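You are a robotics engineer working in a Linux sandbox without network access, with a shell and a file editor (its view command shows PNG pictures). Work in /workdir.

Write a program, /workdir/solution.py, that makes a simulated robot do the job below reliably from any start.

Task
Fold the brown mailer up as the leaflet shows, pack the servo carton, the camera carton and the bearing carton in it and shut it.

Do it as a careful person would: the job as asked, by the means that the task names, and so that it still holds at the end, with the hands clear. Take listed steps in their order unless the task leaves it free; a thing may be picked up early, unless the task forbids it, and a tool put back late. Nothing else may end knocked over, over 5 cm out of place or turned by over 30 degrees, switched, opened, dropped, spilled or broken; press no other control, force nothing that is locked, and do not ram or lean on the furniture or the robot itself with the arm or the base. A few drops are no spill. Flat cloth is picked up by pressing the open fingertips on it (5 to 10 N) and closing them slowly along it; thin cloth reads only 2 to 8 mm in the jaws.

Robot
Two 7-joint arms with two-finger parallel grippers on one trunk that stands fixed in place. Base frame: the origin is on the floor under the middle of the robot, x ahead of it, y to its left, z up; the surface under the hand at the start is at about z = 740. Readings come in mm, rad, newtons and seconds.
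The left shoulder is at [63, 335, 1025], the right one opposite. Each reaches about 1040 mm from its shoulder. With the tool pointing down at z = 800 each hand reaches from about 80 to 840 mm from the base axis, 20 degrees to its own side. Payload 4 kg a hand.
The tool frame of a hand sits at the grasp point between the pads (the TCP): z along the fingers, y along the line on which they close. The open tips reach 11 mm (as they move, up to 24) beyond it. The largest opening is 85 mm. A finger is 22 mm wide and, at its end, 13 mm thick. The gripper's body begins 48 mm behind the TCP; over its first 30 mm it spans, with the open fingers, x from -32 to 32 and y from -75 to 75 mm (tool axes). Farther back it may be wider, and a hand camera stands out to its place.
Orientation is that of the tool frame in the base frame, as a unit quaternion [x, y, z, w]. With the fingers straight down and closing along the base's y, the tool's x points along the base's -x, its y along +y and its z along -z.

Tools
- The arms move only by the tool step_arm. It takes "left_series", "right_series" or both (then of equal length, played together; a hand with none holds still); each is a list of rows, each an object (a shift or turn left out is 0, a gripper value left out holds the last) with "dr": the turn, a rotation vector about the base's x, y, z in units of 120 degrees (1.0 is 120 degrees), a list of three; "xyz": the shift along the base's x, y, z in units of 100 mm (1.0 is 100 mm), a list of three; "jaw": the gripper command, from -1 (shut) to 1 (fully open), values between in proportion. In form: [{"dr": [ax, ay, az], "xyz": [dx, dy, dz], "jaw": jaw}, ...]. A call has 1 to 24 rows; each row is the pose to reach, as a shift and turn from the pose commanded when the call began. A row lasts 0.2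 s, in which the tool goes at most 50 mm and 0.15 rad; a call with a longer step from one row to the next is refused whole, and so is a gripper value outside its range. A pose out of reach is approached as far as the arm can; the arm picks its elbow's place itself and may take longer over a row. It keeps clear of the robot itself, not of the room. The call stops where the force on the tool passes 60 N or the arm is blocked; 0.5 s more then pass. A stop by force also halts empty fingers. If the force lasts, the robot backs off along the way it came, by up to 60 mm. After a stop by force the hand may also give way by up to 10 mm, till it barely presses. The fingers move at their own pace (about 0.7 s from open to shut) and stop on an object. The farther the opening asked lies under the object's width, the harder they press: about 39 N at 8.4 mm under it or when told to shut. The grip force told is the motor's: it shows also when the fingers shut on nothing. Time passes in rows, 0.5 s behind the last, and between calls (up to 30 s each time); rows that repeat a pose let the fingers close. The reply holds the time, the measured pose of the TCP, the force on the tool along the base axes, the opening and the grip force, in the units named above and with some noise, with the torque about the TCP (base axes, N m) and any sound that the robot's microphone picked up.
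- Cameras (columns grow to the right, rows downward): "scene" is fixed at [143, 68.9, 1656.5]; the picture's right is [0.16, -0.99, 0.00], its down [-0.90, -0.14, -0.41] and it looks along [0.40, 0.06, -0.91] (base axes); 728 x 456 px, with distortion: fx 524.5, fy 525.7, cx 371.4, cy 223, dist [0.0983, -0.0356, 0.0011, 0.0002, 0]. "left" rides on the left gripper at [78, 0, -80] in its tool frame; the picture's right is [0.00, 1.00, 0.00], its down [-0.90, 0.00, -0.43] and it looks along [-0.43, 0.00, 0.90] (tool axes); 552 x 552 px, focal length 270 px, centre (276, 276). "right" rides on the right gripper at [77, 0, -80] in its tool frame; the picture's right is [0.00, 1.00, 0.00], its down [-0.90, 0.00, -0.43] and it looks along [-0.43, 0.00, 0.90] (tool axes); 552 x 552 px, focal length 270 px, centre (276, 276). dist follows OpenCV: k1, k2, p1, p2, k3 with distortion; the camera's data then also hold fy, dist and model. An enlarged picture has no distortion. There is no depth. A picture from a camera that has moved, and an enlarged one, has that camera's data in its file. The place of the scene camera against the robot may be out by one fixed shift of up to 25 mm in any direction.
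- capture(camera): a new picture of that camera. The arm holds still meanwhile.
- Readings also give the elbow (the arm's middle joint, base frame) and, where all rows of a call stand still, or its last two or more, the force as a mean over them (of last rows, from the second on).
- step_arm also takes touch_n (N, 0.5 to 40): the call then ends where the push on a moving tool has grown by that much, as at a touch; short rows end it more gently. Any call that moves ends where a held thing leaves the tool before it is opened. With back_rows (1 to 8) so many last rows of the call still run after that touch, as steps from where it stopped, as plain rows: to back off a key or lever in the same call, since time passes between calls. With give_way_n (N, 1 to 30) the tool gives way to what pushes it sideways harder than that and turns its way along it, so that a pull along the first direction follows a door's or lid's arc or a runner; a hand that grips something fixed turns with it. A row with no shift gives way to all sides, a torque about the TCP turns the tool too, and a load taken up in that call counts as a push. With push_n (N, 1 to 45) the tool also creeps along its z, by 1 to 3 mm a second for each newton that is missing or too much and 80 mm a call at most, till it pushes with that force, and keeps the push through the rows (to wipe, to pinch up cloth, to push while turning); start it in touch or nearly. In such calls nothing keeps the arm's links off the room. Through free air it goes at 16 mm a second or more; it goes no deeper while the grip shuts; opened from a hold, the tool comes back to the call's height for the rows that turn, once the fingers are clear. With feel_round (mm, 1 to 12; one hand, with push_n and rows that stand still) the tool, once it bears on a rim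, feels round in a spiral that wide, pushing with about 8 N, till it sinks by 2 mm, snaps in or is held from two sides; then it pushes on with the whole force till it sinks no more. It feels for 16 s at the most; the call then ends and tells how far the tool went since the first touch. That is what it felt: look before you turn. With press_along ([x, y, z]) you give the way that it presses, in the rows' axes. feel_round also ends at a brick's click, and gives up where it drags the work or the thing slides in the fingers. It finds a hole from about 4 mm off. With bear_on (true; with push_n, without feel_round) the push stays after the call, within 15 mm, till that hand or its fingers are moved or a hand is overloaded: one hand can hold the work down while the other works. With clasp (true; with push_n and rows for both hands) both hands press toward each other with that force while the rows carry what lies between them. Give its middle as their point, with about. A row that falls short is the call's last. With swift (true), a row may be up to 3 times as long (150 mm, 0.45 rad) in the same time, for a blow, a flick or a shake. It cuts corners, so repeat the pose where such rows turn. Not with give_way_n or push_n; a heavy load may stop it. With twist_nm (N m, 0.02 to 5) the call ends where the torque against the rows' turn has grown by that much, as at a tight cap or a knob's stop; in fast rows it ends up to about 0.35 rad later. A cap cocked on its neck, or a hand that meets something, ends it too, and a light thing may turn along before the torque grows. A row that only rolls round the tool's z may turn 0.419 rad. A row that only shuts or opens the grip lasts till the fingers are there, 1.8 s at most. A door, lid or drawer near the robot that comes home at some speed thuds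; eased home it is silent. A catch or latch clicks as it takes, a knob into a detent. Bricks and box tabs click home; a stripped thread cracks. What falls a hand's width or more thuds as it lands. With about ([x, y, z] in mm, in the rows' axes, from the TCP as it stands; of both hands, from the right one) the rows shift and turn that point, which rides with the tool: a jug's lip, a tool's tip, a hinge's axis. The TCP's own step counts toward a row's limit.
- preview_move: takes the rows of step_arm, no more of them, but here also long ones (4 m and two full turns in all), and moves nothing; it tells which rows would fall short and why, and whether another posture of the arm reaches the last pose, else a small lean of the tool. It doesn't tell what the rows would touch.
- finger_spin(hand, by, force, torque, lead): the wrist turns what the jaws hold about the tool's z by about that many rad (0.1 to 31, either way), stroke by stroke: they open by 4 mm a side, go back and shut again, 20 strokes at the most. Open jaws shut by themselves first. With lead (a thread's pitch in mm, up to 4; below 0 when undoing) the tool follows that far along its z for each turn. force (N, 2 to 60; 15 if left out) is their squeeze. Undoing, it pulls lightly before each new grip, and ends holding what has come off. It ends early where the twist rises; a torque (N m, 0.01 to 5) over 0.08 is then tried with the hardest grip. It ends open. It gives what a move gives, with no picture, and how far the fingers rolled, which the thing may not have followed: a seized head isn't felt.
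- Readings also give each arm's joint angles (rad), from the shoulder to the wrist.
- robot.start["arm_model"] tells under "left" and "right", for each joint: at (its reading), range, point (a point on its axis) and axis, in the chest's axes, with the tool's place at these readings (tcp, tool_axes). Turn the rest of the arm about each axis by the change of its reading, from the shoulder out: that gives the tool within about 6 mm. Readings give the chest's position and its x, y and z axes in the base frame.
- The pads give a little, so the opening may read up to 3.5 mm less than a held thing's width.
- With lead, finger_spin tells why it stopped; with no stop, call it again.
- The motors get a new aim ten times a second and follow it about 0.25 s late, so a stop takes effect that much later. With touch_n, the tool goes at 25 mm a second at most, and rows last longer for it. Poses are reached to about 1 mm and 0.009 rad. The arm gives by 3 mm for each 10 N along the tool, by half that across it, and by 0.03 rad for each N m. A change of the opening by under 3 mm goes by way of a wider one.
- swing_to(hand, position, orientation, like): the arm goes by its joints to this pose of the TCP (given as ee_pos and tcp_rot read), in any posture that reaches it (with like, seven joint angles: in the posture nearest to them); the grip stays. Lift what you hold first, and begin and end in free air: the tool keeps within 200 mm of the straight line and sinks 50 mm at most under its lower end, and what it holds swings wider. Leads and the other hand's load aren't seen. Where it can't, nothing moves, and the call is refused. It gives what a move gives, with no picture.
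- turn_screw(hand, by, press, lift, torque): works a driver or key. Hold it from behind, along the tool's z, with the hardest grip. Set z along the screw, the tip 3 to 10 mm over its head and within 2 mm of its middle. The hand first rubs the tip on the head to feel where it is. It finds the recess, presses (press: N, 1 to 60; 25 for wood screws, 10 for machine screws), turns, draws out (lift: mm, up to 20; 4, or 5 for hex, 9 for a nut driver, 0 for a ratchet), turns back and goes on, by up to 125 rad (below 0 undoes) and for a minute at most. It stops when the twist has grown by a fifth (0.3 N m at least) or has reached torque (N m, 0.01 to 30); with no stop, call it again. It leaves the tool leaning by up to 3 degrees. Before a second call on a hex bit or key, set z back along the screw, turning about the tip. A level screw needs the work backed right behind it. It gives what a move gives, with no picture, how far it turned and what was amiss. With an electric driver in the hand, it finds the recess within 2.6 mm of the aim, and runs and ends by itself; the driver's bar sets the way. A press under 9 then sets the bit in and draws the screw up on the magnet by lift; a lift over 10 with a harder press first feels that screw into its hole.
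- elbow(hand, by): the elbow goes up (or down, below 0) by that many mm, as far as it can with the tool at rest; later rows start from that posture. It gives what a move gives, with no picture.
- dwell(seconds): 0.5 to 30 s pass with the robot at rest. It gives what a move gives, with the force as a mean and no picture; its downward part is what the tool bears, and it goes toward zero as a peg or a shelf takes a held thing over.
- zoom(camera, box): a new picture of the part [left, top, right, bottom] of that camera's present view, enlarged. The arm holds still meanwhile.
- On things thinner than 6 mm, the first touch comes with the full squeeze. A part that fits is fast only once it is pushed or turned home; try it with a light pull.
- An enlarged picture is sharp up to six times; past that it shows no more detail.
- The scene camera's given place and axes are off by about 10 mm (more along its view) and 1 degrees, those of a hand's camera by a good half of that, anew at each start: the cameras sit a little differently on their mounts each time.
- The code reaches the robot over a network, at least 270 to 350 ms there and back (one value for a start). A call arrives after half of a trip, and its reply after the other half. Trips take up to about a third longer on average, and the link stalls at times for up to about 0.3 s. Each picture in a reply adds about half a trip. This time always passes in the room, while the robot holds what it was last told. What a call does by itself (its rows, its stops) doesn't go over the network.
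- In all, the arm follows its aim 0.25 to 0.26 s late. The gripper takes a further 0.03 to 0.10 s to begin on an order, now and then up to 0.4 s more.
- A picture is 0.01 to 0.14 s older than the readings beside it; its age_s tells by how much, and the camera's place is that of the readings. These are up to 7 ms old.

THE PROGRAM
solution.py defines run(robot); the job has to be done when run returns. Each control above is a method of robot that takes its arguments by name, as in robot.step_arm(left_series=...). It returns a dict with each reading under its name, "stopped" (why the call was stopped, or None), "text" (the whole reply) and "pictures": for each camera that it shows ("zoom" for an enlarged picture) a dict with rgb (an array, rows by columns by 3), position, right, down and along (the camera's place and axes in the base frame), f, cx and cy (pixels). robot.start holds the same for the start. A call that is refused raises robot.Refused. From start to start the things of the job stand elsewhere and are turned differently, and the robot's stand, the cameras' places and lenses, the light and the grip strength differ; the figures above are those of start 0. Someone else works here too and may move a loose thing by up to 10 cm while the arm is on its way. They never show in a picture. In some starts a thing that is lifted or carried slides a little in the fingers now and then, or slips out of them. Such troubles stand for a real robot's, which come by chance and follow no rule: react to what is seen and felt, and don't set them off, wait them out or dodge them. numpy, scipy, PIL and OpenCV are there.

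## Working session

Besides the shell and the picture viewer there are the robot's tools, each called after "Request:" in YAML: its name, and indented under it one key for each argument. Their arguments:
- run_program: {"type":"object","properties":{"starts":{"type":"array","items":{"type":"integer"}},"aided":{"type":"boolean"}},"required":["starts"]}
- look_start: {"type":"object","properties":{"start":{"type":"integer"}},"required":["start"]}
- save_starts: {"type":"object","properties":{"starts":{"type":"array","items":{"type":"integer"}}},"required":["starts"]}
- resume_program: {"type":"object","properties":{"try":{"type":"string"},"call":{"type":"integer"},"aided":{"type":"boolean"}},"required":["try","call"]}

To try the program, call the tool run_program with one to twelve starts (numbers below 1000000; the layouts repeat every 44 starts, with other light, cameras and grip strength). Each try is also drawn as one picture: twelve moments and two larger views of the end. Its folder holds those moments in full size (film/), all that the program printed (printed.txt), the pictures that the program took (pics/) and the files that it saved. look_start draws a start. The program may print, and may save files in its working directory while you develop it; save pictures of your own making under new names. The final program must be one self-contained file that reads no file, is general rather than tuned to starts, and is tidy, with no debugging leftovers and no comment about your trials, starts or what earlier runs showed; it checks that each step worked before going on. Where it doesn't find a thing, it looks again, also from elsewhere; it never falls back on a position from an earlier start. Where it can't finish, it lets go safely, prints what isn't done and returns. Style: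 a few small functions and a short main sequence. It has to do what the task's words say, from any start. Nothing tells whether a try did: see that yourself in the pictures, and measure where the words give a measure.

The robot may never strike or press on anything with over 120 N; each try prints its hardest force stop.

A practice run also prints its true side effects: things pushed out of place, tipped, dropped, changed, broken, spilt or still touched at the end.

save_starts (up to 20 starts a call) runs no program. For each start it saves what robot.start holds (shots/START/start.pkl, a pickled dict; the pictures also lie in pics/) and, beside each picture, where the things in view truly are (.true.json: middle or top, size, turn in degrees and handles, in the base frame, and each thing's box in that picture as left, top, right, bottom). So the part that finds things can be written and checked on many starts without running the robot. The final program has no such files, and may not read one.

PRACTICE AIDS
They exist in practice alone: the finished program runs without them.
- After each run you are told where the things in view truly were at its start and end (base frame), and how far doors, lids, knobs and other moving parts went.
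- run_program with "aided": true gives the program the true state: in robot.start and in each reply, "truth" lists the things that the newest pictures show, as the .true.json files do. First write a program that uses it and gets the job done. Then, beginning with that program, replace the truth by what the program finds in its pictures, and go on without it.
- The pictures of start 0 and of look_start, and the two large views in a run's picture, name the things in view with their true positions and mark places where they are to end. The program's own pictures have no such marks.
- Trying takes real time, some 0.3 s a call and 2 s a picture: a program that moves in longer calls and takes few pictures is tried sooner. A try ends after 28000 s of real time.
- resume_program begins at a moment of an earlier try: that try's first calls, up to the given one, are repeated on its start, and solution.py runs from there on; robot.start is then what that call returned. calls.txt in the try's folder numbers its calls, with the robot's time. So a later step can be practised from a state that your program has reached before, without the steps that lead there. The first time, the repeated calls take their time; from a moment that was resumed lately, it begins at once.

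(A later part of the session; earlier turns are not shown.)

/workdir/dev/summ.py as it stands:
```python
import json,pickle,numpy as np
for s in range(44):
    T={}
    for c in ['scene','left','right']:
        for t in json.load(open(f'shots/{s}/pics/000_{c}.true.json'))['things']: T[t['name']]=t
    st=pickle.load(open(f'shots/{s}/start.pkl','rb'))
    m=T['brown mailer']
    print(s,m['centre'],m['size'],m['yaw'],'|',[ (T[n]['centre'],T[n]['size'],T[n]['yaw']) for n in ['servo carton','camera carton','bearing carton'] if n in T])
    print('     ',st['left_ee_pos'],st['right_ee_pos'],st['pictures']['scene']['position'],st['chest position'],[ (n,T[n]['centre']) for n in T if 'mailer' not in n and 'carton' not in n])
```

View /workdir/dev/leaf.png

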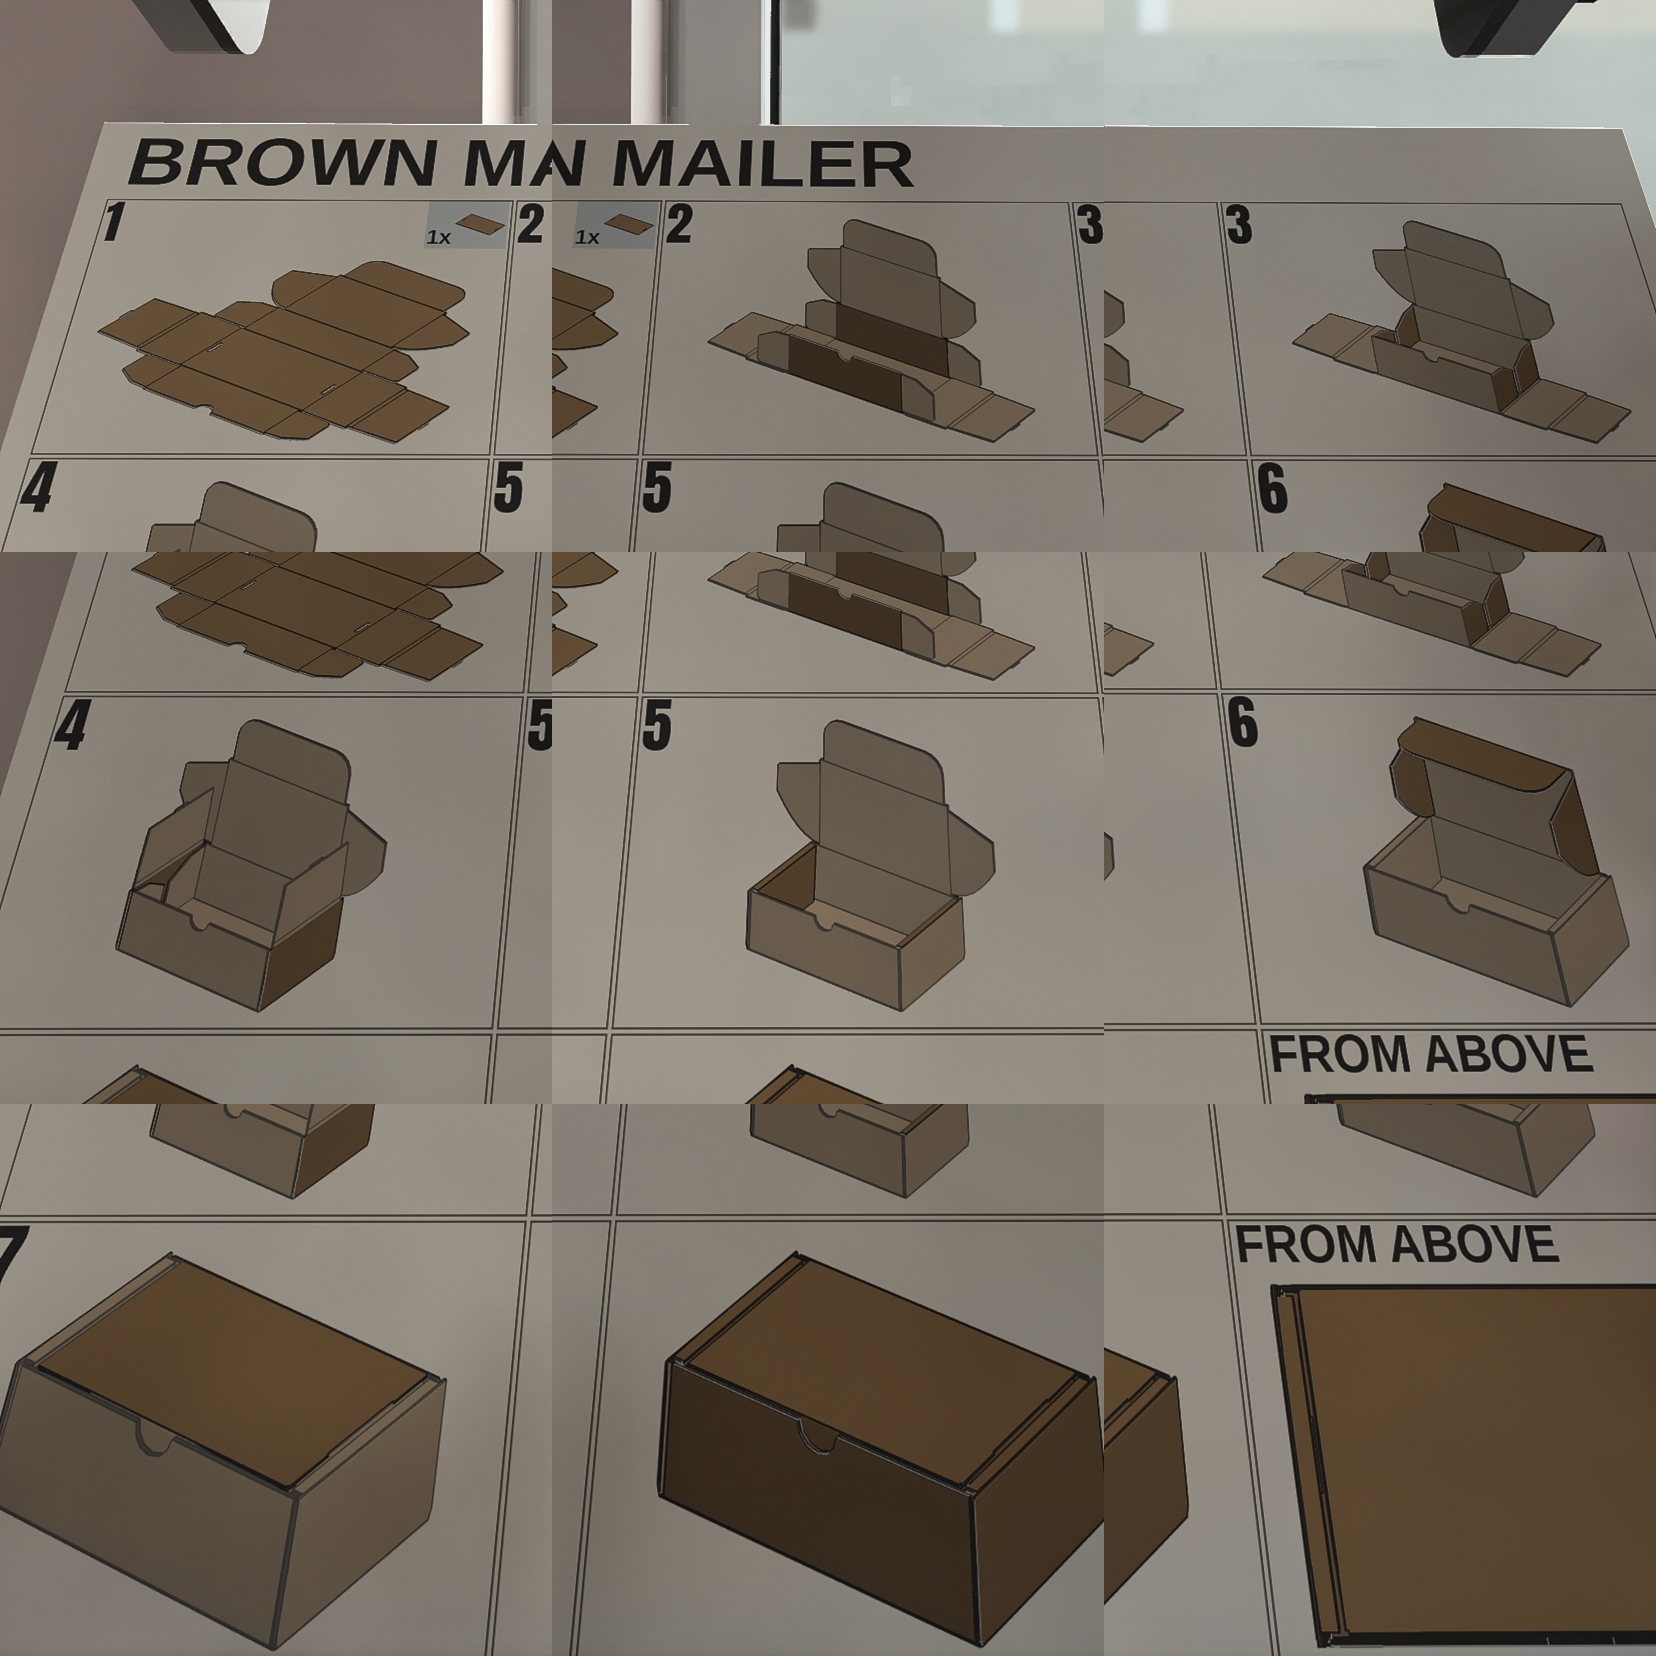

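View /workdir/dev/blank.png

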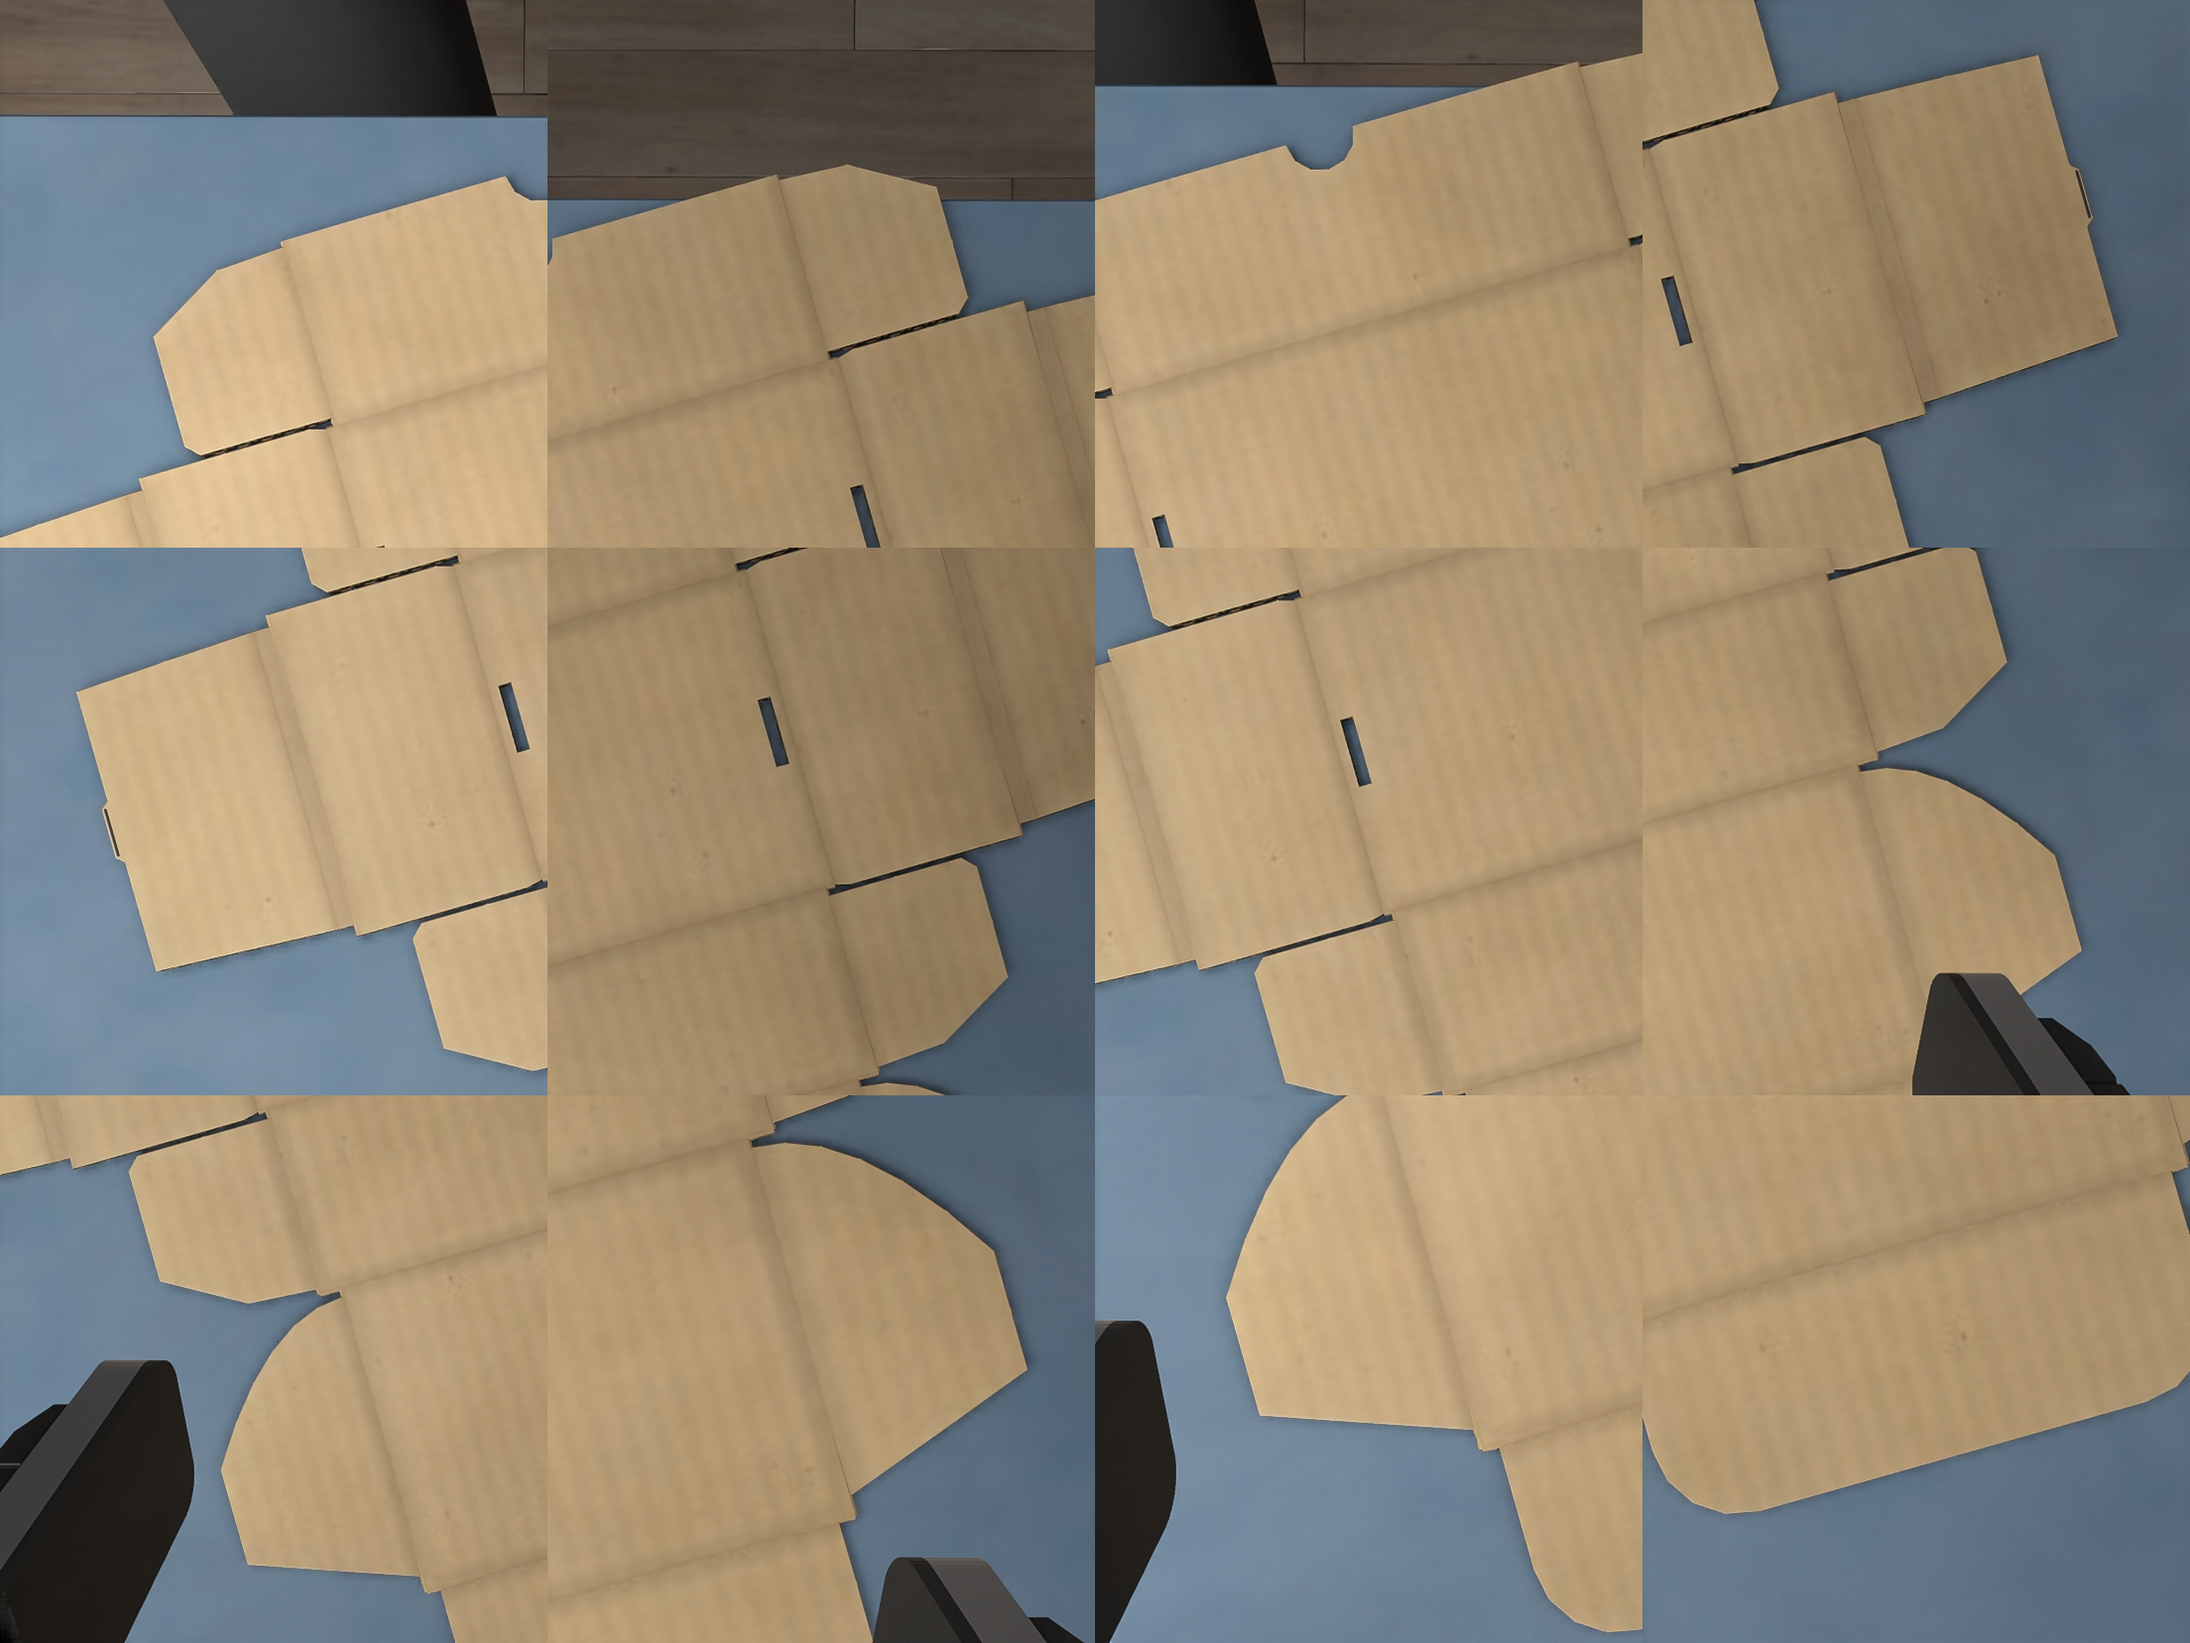

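View /workdir/shots/21/pics/000_scene.png

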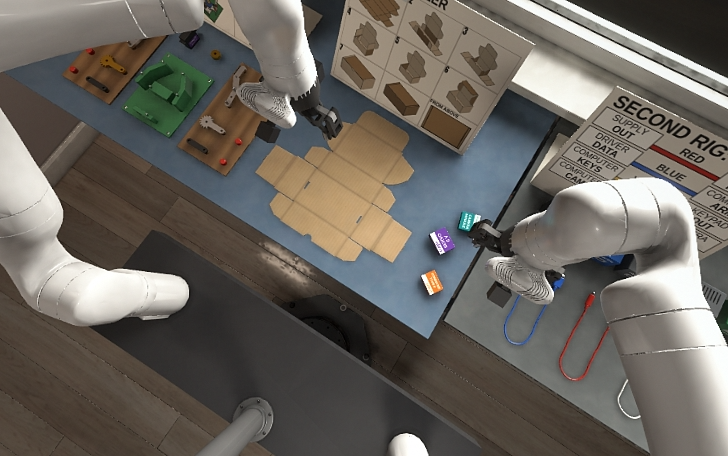

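```bash
cd /workdir; python3 dev/summ.py; for r in 013 015; do echo == $r; cat runs/${r}*/printed.txt | cut -c1-250; done
```

```text
0 [421.0, 215.0, 741.0] [174.0, 102.0, 2.0] -74.0 | [([624.0, -18.0, 750.0], [56.0, 42.0, 21.0], 59.0), ([632.0, -144.0, 748.0], [46.0, 46.0, 16.0], -15.0), ([488.0, -90.0, 748.0], [50.0, 36.0, 16.0], -54.0)]
      [506.6, 336.8, 994.4] [436.2, -145.2, 1067.0] [ 143.    68.9 1656.5] [0.1, -0.2, 1025.0] [('pin cap', [460.0, 518.0, 752.0]), ('gear cover', [588.0, 528.0, 756.0])]
1 [362.0, 41.0, 741.0] [174.0, 102.0, 2.0] -60.0 | [([616.0, -171.0, 750.0], [56.0, 42.0, 21.0], -77.0), ([364.0, -217.0, 748.0], [46.0, 46.0, 16.0], 135.0), ([640.0, -253.0, 748.0], [50.0, 36.0, 16.0], 41.0)]
      [539.2, 68.0, 1072.3] [522.6, -346.7, 984.9] [ 195.6 -201.  1677.8] [-0.3, -0.0, 1024.8] [('blue plug', [529.0, -495.0, 745.0]), ('blue lead', [421.0, -465.0, 742.0]), ('red plug', [529.0, -574.0, 746.0]), ('leaflet', [800.0, 31.0, 873.0])]
2 [415.0, 163.0, 741.0] [174.0, 102.0, 2.0] -108.0 | [([644.0, -120.0, 750.0], [56.0, 42.0, 21.0], 96.0), ([384.0, -97.0, 748.0], [46.0, 46.0, 16.0], 70.0), ([513.0, -91.0, 748.0], [50.0, 36.0, 16.0], -13.0)]
      [476.2, 262.4, 1077.1] [445.9, -112.1, 1047.5] [ 155.5  118.2 1660. ] [-0.1, 0.0, 1024.8] []
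3 [441.0, 123.0, 741.0] [174.0, 102.0, 2.0] -100.0 | [([483.0, -199.0, 750.0], [56.0, 42.0, 21.0], -113.0), ([531.0, -108.0, 748.0], [46.0, 46.0, 16.0], 179.0), ([656.0, -165.0, 748.0], [50.0, 36.0, 16.0], 37.0)]
      [437.0, 143.0, 1045.5] [468.0, -276.5, 1029.4] [ 307.9 -121.1 1671.2] [-0.1, 0.0, 1024.9] [('blue plug', [529.0, -445.0, 745.0]), ('blue lead', [421.0, -415.0, 742.0])]
4 [341.0, 227.0, 741.0] [174.0, 102.0, 2.0] -120.0 | [([385.0, -72.0, 750.0], [56.0, 42.0, 21.0], 44.0), ([481.0, -74.0, 748.0], [46.0, 46.0, 16.0], 68.0), ([609.0, -19.0, 748.0], [50.0, 36.0, 16.0], -126.0)]
      [565.6, 446.9, 978.3] [451.5, -86.8, 1079.0] [ 206.7   90.3 1702.4] [0.1, -0.0, 1025.1] [('gear cover', [488.0, 528.0, 756.0]), ('right claw finger', [482.0, 612.0, 764.0]), ('leaflet', [747.0, 261.0, 873.0]), ('parts board', [410.0, 570.0, 747.0]), ('pin cap', [360.0, 518.0, 752.0]), ('gear arm', [360.0, 595.0, 757.0])]
5 [410.0, 283.0, 741.0] [174.0, 102.0, 2.0] -107.0 | [([442.0, -26.0, 750.0], [56.0, 42.0, 21.0], -147.0), ([710.0, -7.0, 748.0], [46.0, 46.0, 16.0], 25.0), ([563.0, 28.0, 748.0], [50.0, 36.0, 16.0], -55.0)]
      [510.8, 363.4, 1055.1] [454.4, -69.6, 1067.2] [ 267.   -55.1 1676.2] [-0.1, 0.0, 1024.9] [('gear cover', [538.0, 578.0, 756.0])]
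6 [476.0, 219.0, 741.0] [174.0, 102.0, 2.0] -91.0 | [([699.0, -88.0, 750.0], [56.0, 42.0, 21.0], 88.0), ([507.0, -50.0, 748.0], [46.0, 46.0, 16.0], -112.0), ([627.0, 29.0, 748.0], [50.0, 36.0, 16.0], -56.0)]
      [480.1, 254.3, 1066.1] [437.9, -139.1, 1081.5] [ 443.  -122.  1640.5] [0.0, -0.1, 1024.9] []
7 [385.0, 180.0, 741.0] [174.0, 102.0, 2.0] -62.0 | [([485.0, -115.0, 750.0], [56.0, 42.0, 21.0], 28.0), ([582.0, -48.0, 748.0], [46.0, 46.0, 16.0], 101.0), ([587.0, 45.0, 748.0], [50.0, 36.0, 16.0], 113.0)]
      [496.1, 321.3, 1004.1] [514.2, -175.6, 1021.7] [ 230.7  174.7 1677.6] [-0.2, 0.0, 1024.8] [('gear cover', [538.0, 478.0, 756.0]), ('pin cap', [410.0, 468.0, 752.0]), ('blue plug', [528.0, -335.0, 745.0])]
8 [328.0, 199.0, 741.0] [174.0, 102.0, 2.0] -113.0 | [([623.0, -79.0, 750.0], [56.0, 42.0, 21.0], 13.0), ([506.0, -87.0, 748.0], [46.0, 46.0, 16.0], -2.0), ([594.0, -4.0, 748.0], [50.0, 36.0, 16.0], 97.0)]
      [525.7, 341.6, 1016.7] [450.3, -92.5, 1077.5] [1.1560e+02 3.0000e-01 1.6897e+03] [0.1, 0.0, 1024.6] [('gear cover', [488.0, 528.0, 756.0]), ('leaflet', [740.0, 181.0, 873.0]), ('pin cap', [360.0, 518.0, 752.0])]
9 [345.0, 175.0, 741.0] [174.0, 102.0, 2.0] -127.0 | [([452.0, -59.0, 750.0], [56.0, 42.0, 21.0], -147.0), ([535.0, -111.0, 748.0], [46.0, 46.0, 16.0], 174.0), ([606.0, -52.0, 748.0], [50.0, 36.0, 16.0], 29.0)]
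      [517.2, 354.6, 1002.6] [524.8, -139.3, 999.7] [  90.9  726.6 1367.2] [-0.0, -0.1, 1024.8] [('gear cover', [488.0, 478.0, 756.0]), ('leaflet', [744.0, 233.0, 873.0]), ('pin cap', [360.0, 468.0, 752.0]), ('right claw finger', [482.0, 562.0, 764.0])]
10 [310.0, 168.0, 741.0] [174.0, 102.0, 2.0] -88.0 | [([544.0, 12.0, 750.0], [56.0, 42.0, 21.0], 102.0), ([411.0, -66.0, 748.0], [46.0, 46.0, 16.0], -138.0), ([492.0, -67.0, 748.0], [50.0, 36.0, 16.0], 83.0)]
      [472.5, 268.7, 1077.1] [446.9, -107.1, 1045.1] [  70.6  269.7 1682. ] [0.1, 0.2, 1024.8] [('blue plug', [478.0, -285.0, 745.0])]
11 [430.0, 94.0, 741.0] [174.0, 102.0, 2.0] 93.0 | [([550.0, -186.0, 750.0], [56.0, 42.0, 21.0], 18.0), ([359.0, -189.0, 748.0], [46.0, 46.0, 16.0], -173.0), ([459.0, -183.0, 748.0], [50.0, 36.0, 16.0], -26.0)]
      [441.1, 129.7, 1042.8] [498.9, -335.4, 983.2] [ 186.6 -202.  1682.9] [0.1, -0.0, 1024.9] [('blue lead', [471.0, -415.0, 742.0]), ('blue plug', [578.0, -445.0, 745.0]), ('red plug', [579.0, -524.0, 746.0])]
12 [393.0, 94.0, 741.0] [174.0, 102.0, 2.0] -91.0 | [([287.0, -80.0, 750.0], [56.0, 42.0, 21.0], 57.0), ([632.0, -47.0, 748.0], [46.0, 46.0, 16.0], 150.0), ([492.0, -105.0, 748.0], [50.0, 36.0, 16.0], -174.0)]
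      [483.1, 248.7, 1001.0] [426.5, -171.6, 1067.8] [ 113.4  783.  1392.1] [-0.1, -0.1, 1024.7] [('leaflet', [757.0, 253.0, 873.0])]
13 [377.0, 102.0, 741.0] [174.0, 102.0, 2.0] -96.0 | [([315.0, -152.0, 750.0], [56.0, 42.0, 21.0], -42.0), ([420.0, -191.0, 748.0], [46.0, 46.0, 16.0], 140.0), ([536.0, -194.0, 748.0], [50.0, 36.0, 16.0], 143.0)]
      [519.2, 160.2, 1030.3] [481.3, -252.8, 1080.3] [ 1.2430e+02 -1.3000e+00  1.7003e+03] [0.0, 0.0, 1024.7] [('leaflet', [793.0, 161.0, 873.0])]
14 [423.0, 299.0, 741.0] [174.0, 102.0, 2.0] -109.0 | [([405.0, -16.0, 750.0], [56.0, 42.0, 21.0], -57.0), ([483.0, -92.0, 748.0], [46.0, 46.0, 16.0], 90.0), ([542.0, -15.0, 748.0], [50.0, 36.0, 16.0], 90.0)]
      [514.9, 498.9, 1037.2] [375.9, -10.3, 1056.6] [ 313.7  173.8 1688.7] [0.1, -0.1, 1024.6] [('gear cover', [538.0, 578.0, 756.0]), ('pin cap', [345.0, 568.0, 752.0]), ('parts board', [460.0, 620.0, 747.0]), ('right claw finger', [532.0, 662.0, 764.0]), ('gear arm', [410.0, 645.0, 757.0])]
15 [545.0, 145.0, 741.0] [174.0, 102.0, 2.0] -24.0 | [([550.0, -118.0, 750.0], [56.0, 42.0, 21.0], -84.0), ([618.0, -88.0, 748.0], [46.0, 46.0, 16.0], -5.0), ([673.0, -157.0, 748.0], [50.0, 36.0, 16.0], -165.0)]
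      [495.8, 222.5, 1008.2] [508.0, -192.7, 1007.2] [ 271.6  670.4 1387.3] [-0.2, 0.1, 1024.8] [('blue plug', [578.0, -335.0, 745.0]), ('blue lead', [471.0, -365.0, 742.0])]
16 [404.0, 81.0, 741.0] [174.0, 102.0, 2.0] -103.0 | [([379.0, -197.0, 750.0], [56.0, 42.0, 21.0], -92.0), ([460.0, -168.0, 748.0], [46.0, 46.0, 16.0], 91.0), ([558.0, -230.0, 748.0], [50.0, 36.0, 16.0], -104.0)]
      [431.8, 157.7, 1070.2] [466.9, -278.4, 1060.8] [ 273.9 -110.7 1671.3] [0.0, -0.2, 1024.8] [('blue plug', [529.0, -435.0, 745.0]), ('blue lead', [421.0, -465.0, 742.0])]
17 [463.0, 261.0, 741.0] [174.0, 102.0, 2.0] -83.0 | [([377.0, -72.0, 750.0], [56.0, 42.0, 21.0], 135.0), ([499.0, -35.0, 748.0], [46.0, 46.0, 16.0], 110.0), ([393.0, 57.0, 748.0], [50.0, 36.0, 16.0], -73.0)]
      [503.1, 472.0, 1081.4] [374.6, -34.6, 1046.8] [ 288.8  124.7 1713.5] [-0.1, -0.2, 1024.7] [('pin cap', [395.0, 518.0, 752.0]), ('gear cover', [588.0, 528.0, 756.0]), ('gear arm', [460.0, 595.0, 757.0]), ('parts board', [510.0, 570.0, 747.0])]
18 [473.0, 155.0, 741.0] [174.0, 102.0, 2.0] -91.0 | [([605.0, -86.0, 750.0], [56.0, 42.0, 21.0], 161.0), ([455.0, -183.0, 748.0], [46.0, 46.0, 16.0], -177.0), ([551.0, -212.0, 748.0], [50.0, 36.0, 16.0], 114.0)]
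      [495.1, 224.1, 1006.3] [428.2, -167.8, 1076.0] [ 268.7  -17.1 1671.4] [-0.0, -0.0, 1024.9] [('pin cap', [460.0, 418.0, 752.0])]
19 [354.0, 90.0, 741.0] [174.0, 102.0, 2.0] -100.0 | [([397.0, -186.0, 750.0], [56.0, 42.0, 21.0], -77.0), ([445.0, -92.0, 748.0], [46.0, 46.0, 16.0], -118.0), ([601.0, -111.0, 748.0], [50.0, 36.0, 16.0], -147.0)]
      [443.1, 122.6, 1051.9] [426.7, -171.2, 1065.5] [ -17.6 -313.3 1532.4] [-0.1, 0.1, 1025.0] []
20 [353.0, 103.0, 741.0] [174.0, 102.0, 2.0] -56.0 | [([520.0, -96.0, 750.0], [56.0, 42.0, 21.0], -19.0), ([569.0, -3.0, 748.0], [46.0, 46.0, 16.0], 44.0), ([298.0, -78.0, 748.0], [50.0, 36.0, 16.0], 167.0)]
      [536.8, 324.1, 994.0] [567.3, -266.8, 973.2] [ 102.8 -196.1 1710.7] [0.0, -0.1, 1024.8] [('blue plug', [478.0, -395.0, 745.0]), ('leaflet', [735.0, 215.0, 873.0]), ('wiring chart', [746.0, -425.0, 864.0]), ('gear cover', [488.0, 478.0, 756.0]), ('red plug', [479.0, -474.0, 746.0]), ('blue lead', [371.0, -365.0, 742.0])]
21 [456.0, 126.0, 741.0] [174.0, 102.0, 2.0] -92.0 | [([515.0, -161.0, 750.0], [56.0, 42.0, 21.0], 57.0), ([593.0, -195.0, 748.0], [46.0, 46.0, 16.0], -164.0), ([414.0, -190.0, 748.0], [50.0, 36.0, 16.0], 55.0)]
      [511.4, 183.8, 1032.1] [487.1, -241.1, 1015.5] [ 292.8  -65.8 1685.6] [-0.0, 0.1, 1024.9] [('blue plug', [578.0, -385.0, 745.0]), ('blue lead', [471.0, -415.0, 742.0])]
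22 [537.0, 191.0, 741.0] [174.0, 102.0, 2.0] -138.0 | [([454.0, -123.0, 750.0], [56.0, 42.0, 21.0], 54.0), ([741.0, -168.0, 748.0], [46.0, 46.0, 16.0], 144.0), ([658.0, -143.0, 748.0], [50.0, 36.0, 16.0], 157.0)]
      [478.0, 258.2, 1027.4] [432.6, -155.7, 1058.3] [ 240.3  -12.7 1699.4] [-0.3, 0.0, 1024.7] [('pin cap', [445.0, 418.0, 752.0])]
23 [438.0, 60.0, 741.0] [174.0, 102.0, 2.0] -85.0 | [([554.0, -95.0, 750.0], [56.0, 42.0, 21.0], 123.0), ([341.0, -119.0, 748.0], [46.0, 46.0, 16.0], 94.0), ([658.0, -139.0, 748.0], [50.0, 36.0, 16.0], -28.0)]
      [420.0, 187.0, 1069.3] [567.9, -265.3, 971.6] [  54.9  981.6 1470.3] [0.0, -0.1, 1024.8] [('blue plug', [528.0, -445.0, 745.0]), ('blue lead', [421.0, -415.0, 742.0])]
24 [450.0, 177.0, 741.0] [174.0, 102.0, 2.0] -29.0 | [([425.0, -64.0, 750.0], [56.0, 42.0, 21.0], -123.0), ([518.0, -21.0, 748.0], [46.0, 46.0, 16.0], 20.0), ([596.0, -4.0, 748.0], [50.0, 36.0, 16.0], 157.0)]
      [569.6, 359.6, 978.4] [530.7, -116.4, 989.4] [ 239.9  -48.5 1647. ] [0.0, -0.1, 1024.9] [('gear cover', [538.0, 478.0, 756.0]), ('pin cap', [410.0, 468.0, 752.0]), ('leaflet', [799.0, 230.0, 873.0]), ('right claw finger', [532.0, 562.0, 764.0])]
25 [302.0, 108.0, 741.0] [174.0, 102.0, 2.0] -85.0 | [([496.0, -80.0, 750.0], [56.0, 42.0, 21.0], -127.0), ([649.0, -53.0, 748.0], [46.0, 46.0, 16.0], -156.0), ([369.0, -140.0, 748.0], [50.0, 36.0, 16.0], 177.0)]
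      [494.9, 224.4, 1065.1] [490.7, -233.6, 1012.4] [  11.1  246.1 2042.1] [-0.0, 0.1, 1024.8] [('blue plug', [479.0, -395.0, 745.0]), ('blue lead', [371.0, -365.0, 742.0]), ('leaflet', [744.0, 237.0, 873.0]), ('red plug', [479.0, -474.0, 746.0])]
26 [368.0, 125.0, 741.0] [174.0, 102.0, 2.0] -93.0 | [([448.0, -94.0, 750.0], [56.0, 42.0, 21.0], -163.0), ([378.0, -174.0, 748.0], [46.0, 46.0, 16.0], 153.0), ([570.0, -103.0, 748.0], [50.0, 36.0, 16.0], -156.0)]
      [482.9, 248.9, 1061.1] [507.5, -194.3, 1015.1] [ 200.4  -65.1 1674.7] [0.0, -0.0, 1024.7] [('blue plug', [478.0, -385.0, 745.0])]
27 [356.0, 193.0, 741.0] [174.0, 102.0, 2.0] -109.0 | [([527.0, -50.0, 750.0], [56.0, 42.0, 21.0], 89.0), ([595.0, -126.0, 748.0], [46.0, 46.0, 16.0], -103.0), ([688.0, -102.0, 748.0], [50.0, 36.0, 16.0], 107.0)]
      [481.7, 251.3, 1058.1] [440.4, -132.3, 1060.7] [ 192.6  745.8 1445. ] [-0.1, -0.0, 1024.7] []
28 [341.0, 150.0, 741.0] [174.0, 102.0, 2.0] -82.0 | [([405.0, -146.0, 750.0], [56.0, 42.0, 21.0], -21.0), ([543.0, -81.0, 748.0], [46.0, 46.0, 16.0], -109.0), ([596.0, -161.0, 748.0], [50.0, 36.0, 16.0], 108.0)]
      [496.4, 220.8, 994.6] [506.6, -196.5, 1054.3] [ 261.3  -28.5 1708.1] [-0.1, 0.2, 1024.8] [('gear cover', [488.0, 428.0, 756.0]), ('leaflet', [766.0, 135.0, 873.0])]
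29 [532.0, 154.0, 741.0] [174.0, 102.0, 2.0] -168.0 | [([631.0, -133.0, 750.0], [56.0, 42.0, 21.0], -45.0), ([621.0, -231.0, 748.0], [46.0, 46.0, 16.0], 53.0), ([714.0, -181.0, 748.0], [50.0, 36.0, 16.0], 63.0)]
      [490.0, 234.7, 979.4] [510.3, -187.7, 975.6] [ 335.7   36.5 1710.1] [-0.0, -0.1, 1024.8] [('pin cap', [445.0, 418.0, 752.0])]
30 [389.0, 200.0, 741.0] [174.0, 102.0, 2.0] -102.0 | [([575.0, 24.0, 750.0], [56.0, 42.0, 21.0], 80.0), ([517.0, -84.0, 748.0], [46.0, 46.0, 16.0], -168.0), ([394.0, -68.0, 748.0], [50.0, 36.0, 16.0], 114.0)]
      [544.8, 310.3, 999.3] [440.5, -131.8, 1060.0] [ 311.9   10.4 1668.6] [-0.2, -0.1, 1024.6] [('leaflet', [791.0, 182.0, 873.0]), ('gear cover', [538.0, 528.0, 756.0])]
31 [417.0, 10.0, 741.0] [174.0, 102.0, 2.0] -106.0 | [([465.0, -177.0, 750.0], [56.0, 42.0, 21.0], -66.0), ([726.0, -155.0, 748.0], [46.0, 46.0, 16.0], -38.0), ([595.0, -205.0, 748.0], [50.0, 36.0, 16.0], -157.0)]
      [516.2, 169.0, 1040.4] [470.4, -364.6, 1014.7] [ 289.8  -28.3 1758.6] [0.0, 0.1, 1024.6] [('blue lead', [471.0, -415.0, 742.0]), ('blue plug', [579.0, -445.0, 745.0]), ('red plug', [579.0, -524.0, 746.0])]
32 [447.0, 180.0, 741.0] [174.0, 102.0, 2.0] -90.0 | [([475.0, -77.0, 750.0], [56.0, 42.0, 21.0], -174.0), ([509.0, -145.0, 748.0], [46.0, 46.0, 16.0], -85.0), ([554.0, -27.0, 748.0], [50.0, 36.0, 16.0], 16.0)]
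      [543.7, 348.1, 975.4] [518.7, -162.5, 976.3] [ 294.8  -68.7 1690.2] [-0.0, -0.0, 1024.7] [('blue plug', [529.0, -345.0, 745.0]), ('gear cover', [538.0, 528.0, 756.0])]
33 [380.0, 164.0, 741.0] [174.0, 102.0, 2.0] -53.0 | [([588.0, 31.0, 750.0], [56.0, 42.0, 21.0], 139.0), ([274.0, -95.0, 748.0], [46.0, 46.0, 16.0], -125.0), ([418.0, -82.0, 748.0], [50.0, 36.0, 16.0], -117.0)]
      [502.3, 282.1, 1015.5] [516.9, -167.8, 999.7] [  82.2   10.2 1668.9] [0.0, -0.0, 1024.9] [('blue plug', [478.0, -345.0, 745.0]), ('leaflet', [762.0, 244.0, 873.0])]
34 [436.0, 99.0, 741.0] [174.0, 102.0, 2.0] -116.0 | [([475.0, -104.0, 750.0], [56.0, 42.0, 21.0], -82.0), ([385.0, -193.0, 748.0], [46.0, 46.0, 16.0], 73.0), ([516.0, -205.0, 748.0], [50.0, 36.0, 16.0], -120.0)]
      [496.1, 222.2, 1002.9] [487.8, -239.6, 1042.2] [ 211.7  719.4 1102.8] [-0.2, 0.2, 1024.9] [('gear cover', [538.0, 428.0, 756.0]), ('pin cap', [410.0, 418.0, 752.0]), ('blue plug', [529.0, -385.0, 745.0])]
35 [512.0, 99.0, 741.0] [174.0, 102.0, 2.0] -45.0 | [([505.0, -205.0, 750.0], [56.0, 42.0, 21.0], -123.0), ([615.0, -122.0, 748.0], [46.0, 46.0, 16.0], -143.0), ([510.0, -118.0, 748.0], [50.0, 36.0, 16.0], -81.0)]
      [498.7, 215.7, 1058.3] [469.5, -274.4, 1006.5] [ 161.9 -140.2 1977.1] [-0.2, 0.0, 1024.8] [('blue lead', [471.0, -465.0, 742.0]), ('blue plug', [579.0, -435.0, 745.0]), ('pin cap', [460.0, 368.0, 752.0])]
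36 [418.0, 80.0, 741.0] [174.0, 102.0, 2.0] -80.0 | [([605.0, -169.0, 750.0], [56.0, 42.0, 21.0], -171.0), ([412.0, -178.0, 748.0], [46.0, 46.0, 16.0], -88.0), ([588.0, -89.0, 748.0], [50.0, 36.0, 16.0], -40.0)]
      [495.5, 223.3, 1054.8] [495.9, -223.0, 985.3] [ 316.6 -100.7 1681.2] [-0.0, -0.2, 1024.8] [('blue plug', [579.0, -385.0, 745.0]), ('blue lead', [471.0, -415.0, 742.0])]
37 [304.0, 188.0, 741.0] [174.0, 102.0, 2.0] -106.0 | [([375.0, -76.0, 750.0], [56.0, 42.0, 21.0], -46.0), ([503.0, -65.0, 748.0], [46.0, 46.0, 16.0], 155.0), ([659.0, -49.0, 748.0], [50.0, 36.0, 16.0], 178.0)]
      [483.3, 248.4, 1037.0] [528.3, -127.6, 992.8] [-135.8 -375.6 1306. ] [0.0, 0.1, 1024.7] [('blue plug', [478.0, -345.0, 745.0])]
38 [447.0, 71.0, 741.0] [174.0, 102.0, 2.0] -74.0 | [([470.0, -198.0, 750.0], [56.0, 42.0, 21.0], -14.0), ([765.0, -127.0, 748.0], [46.0, 46.0, 16.0], 114.0), ([591.0, -87.0, 748.0], [50.0, 36.0, 16.0], -78.0)]
      [505.2, 200.2, 1014.7] [477.3, -260.2, 1033.4] [ 338.2 -114.4 1692.2] [0.1, -0.0, 1024.6] [('blue lead', [471.0, -415.0, 742.0]), ('blue plug', [579.0, -385.0, 745.0])]
39 [408.0, 141.0, 741.0] [174.0, 102.0, 2.0] -153.0 | [([351.0, -115.0, 750.0], [56.0, 42.0, 21.0], 115.0), ([620.0, -114.0, 748.0], [46.0, 46.0, 16.0], 79.0), ([502.0, -204.0, 748.0], [50.0, 36.0, 16.0], 131.0)]
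      [499.9, 213.2, 1049.4] [503.5, -204.2, 1019.7] [ 1.0030e+02 -1.0000e-01  1.6292e+03] [-0.0, -0.1, 1024.9] [('blue plug', [529.0, -395.0, 745.0]), ('blue lead', [421.0, -365.0, 742.0])]
40 [414.0, 84.0, 741.0] [174.0, 102.0, 2.0] -71.0 | [([384.0, -111.0, 750.0], [56.0, 42.0, 21.0], -22.0), ([666.0, -98.0, 748.0], [46.0, 46.0, 16.0], -101.0), ([603.0, -172.0, 748.0], [50.0, 36.0, 16.0], 38.0)]
      [518.4, 163.1, 1023.8] [537.5, -323.2, 1005.7] [ 138.5  -83.9 1658.7] [-0.1, -0.0, 1024.8] [('blue plug', [579.0, -445.0, 745.0]), ('blue lead', [471.0, -415.0, 742.0])]
41 [518.0, 130.0, 741.0] [174.0, 102.0, 2.0] -77.0 | [([605.0, -131.0, 750.0], [56.0, 42.0, 21.0], 56.0), ([410.0, -104.0, 748.0], [46.0, 46.0, 16.0], 172.0), ([728.0, -119.0, 748.0], [50.0, 36.0, 16.0], -6.0)]
      [479.4, 255.6, 1002.5] [422.2, -182.3, 1080.5] [ 423.    42.3 1659.3] [0.2, -0.0, 1024.7] [('pin cap', [445.0, 418.0, 752.0])]
42 [404.0, 188.0, 741.0] [174.0, 102.0, 2.0] -149.0 | [([348.0, -33.0, 750.0], [56.0, 42.0, 21.0], -175.0), ([495.0, -200.0, 748.0], [46.0, 46.0, 16.0], 40.0), ([624.0, -99.0, 748.0], [50.0, 36.0, 16.0], -43.0)]
      [454.0, 299.1, 1024.9] [509.7, -188.9, 975.7] [ 205.4   -8.1 1712.3] [0.0, 0.1, 1024.9] [('blue plug', [529.0, -395.0, 745.0]), ('blue lead', [421.0, -365.0, 742.0])]
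43 [438.0, 196.0, 741.0] [174.0, 102.0, 2.0] -77.0 | [([563.0, -21.0, 750.0], [56.0, 42.0, 21.0], -115.0), ([697.0, 122.0, 748.0], [46.0, 46.0, 16.0], -16.0), ([671.0, 11.0, 748.0], [50.0, 36.0, 16.0], -73.0)]
      [486.9, 395.2, 989.3] [534.9, -95.8, 981.2] [ 204.7   52.3 1663.8] [-0.1, -0.1, 1025.0] [('blue plug', [628.0, -235.0, 745.0]), ('blue lead', [521.0, -265.0, 742.0]), ('pin cap', [445.0, 568.0, 752.0])]
== 013
hold left t 7.7 p [504.1 103.2 762.1] err [-0.2 -0.9 -1.2] F [-8.5  5.2 41. ] open 66.2
edge [-110.9  -29.8    0.6] [0. 0. 0.] 0.1 M -0.000
F [-109.1  -29.5    0.3] [-9.9 -1.3  1.6] -0.1 M -0.098
4 [-107.6  -29.8    2.7] [-14.1  -1.5  -0.1] 2.1 M 0.038
4 [-106.6  -29.8    7.3] [-14.1  -1.8   0.3] 6.4 M 0.078
3 [-105.6  -29.9   10.5] [-15.   -1.3   0.4] 9.3 M 0.125
3 [-104.7  -29.9   12.5] [-14.5  -2.1   0.9] 11.5 M 0.122
3 [-103.7  -30.    16. ] [-14.5  -2.2   0.9] 14.8 M 0.174
3 [-102.5  -29.8   19.3] [-14.1  -2.8   1.6] 18.1 M 0.173
3 [-101.1  -29.8   23.3] [-14.2  -1.9   2.1] 22.3 M 0.212
3 [-99.5 -29.6  26.7] [-14.4  -3.4   3.4] 25.7 M 0.193
3 [-97.7 -29.6  30.1] [-13.6  -3.    4.3] 29.4 M 0.179
3 [-94.8 -29.6  34.2] [-13.4  -2.6   5.6] 33.9 M 0.172
rel [-100.3  -29.7   30. ] [-0.1  0.2 -0.1] 12.7 M 0.008
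rel [-100.   -29.9    2.1] [0.5 0.3 1. ] -0.0 M -0.062
push [-55.6 -30.2  24.5] [0.1 0.  0.1] 6.9 M -0.004
  rel [-86.3 -30.7  24.7] [-0.1 -0.  -0.1] 6.9 M 0.009
push [-41.6 -29.4  34. ] [ 0.2 -0.2 -0. ] 6.9 M 0.001
  rel [-85.1 -30.7  34.6] [-0.1 -0.2 -0.2] 6.9 M 0.012
push [-27.1 -30.3  38.9] [-0.  -0.2  0. ] 6.9 M -0.002
  rel [-84.9 -29.9  39.2] [ 0.  -0.3 -0. ] 6.9 M 0.002
push [-10.2 -29.5  34.1] [ 0.1 -0.1 -0. ] 6.9 M 0.000
  rel [-85.6 -29.3  34.9] [-0.3  0.2  0.2] 6.9 M -0.009
push [ -0.7 -27.9  25.2] [-9.2 -0.7  2.5] 6.9 M -0.086
  rel [-84.5 -30.8  24.5] [-0.1  0.2  0. ] 6.9 M -0.001
10s [-84.5 -30.8  24.4] [ 0.  -0.  -0.1] 6.9 M 0.004
== 015
rel [-131.9  -28.3   32.9] [-0.3  0.1  0.1] 11.9 M 0.002
rel [-116.1  -44.7   11.7] [ 0. -0.  0.] 11.9 M -0.001
in [-111.3  -45.    12.2] [ 0.1  0.  -0. ] 11.9 M 0.002
in [-106.9  -45.    21.4] [-10.9  -2.6   2.8] 19.3 M 0.066
push 45 [-98.  -44.3  36.9] [-19.9  -6.4  11.4] 36.5 M 0.177
  rel [-106.5  -44.5   20.5] [-16.9  -4.7   5.3] 18.4 M 0.038
push 60 [-84.2 -44.1  50.3] [-16.3  -7.4  18.5] 54.3 M 0.189
  rel [-107.4  -44.1   16.1] [-15.9  -4.4   5. ] 14.0 M -0.045
push 75 [-68.5 -43.6  58.1] [-10.8  -6.8  22. ] 70.8 M 0.233
  rel [-101.1  -43.8   30.6] [-15.3  -4.    8.8] 29.1 M 0.014
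push 90 [-52.9 -45.1  47. ] [-2.8 -2.5 17.7] 86.8 M 0.096
  rel [-82.2 -44.1  36. ] [-0.4  0.1 -0.2] 50.0 M 0.020
push 105 [-39.7 -44.5  46.9] [-2.   0.7  1.2] 102.9 M 0.107
  rel [-72.5 -44.9  43.3] [-0.6  0.1 -0.3] 62.5 M 0.032
push 120 [-28.6 -45.1  42.9] [-1.8  0.9  1.1] 117.4 M 0.100
  rel [-60.  -44.5  48. ] [-1.   0.3 -0.2] 78.3 M 0.050
10s [-60.  -44.8  47.9] [-1.   0.1  0.1] 78.3 M 0.045
40s [-60.  -44.8  47.9] [-0.9 -0.3  0.1] 78.5 M 0.043
```

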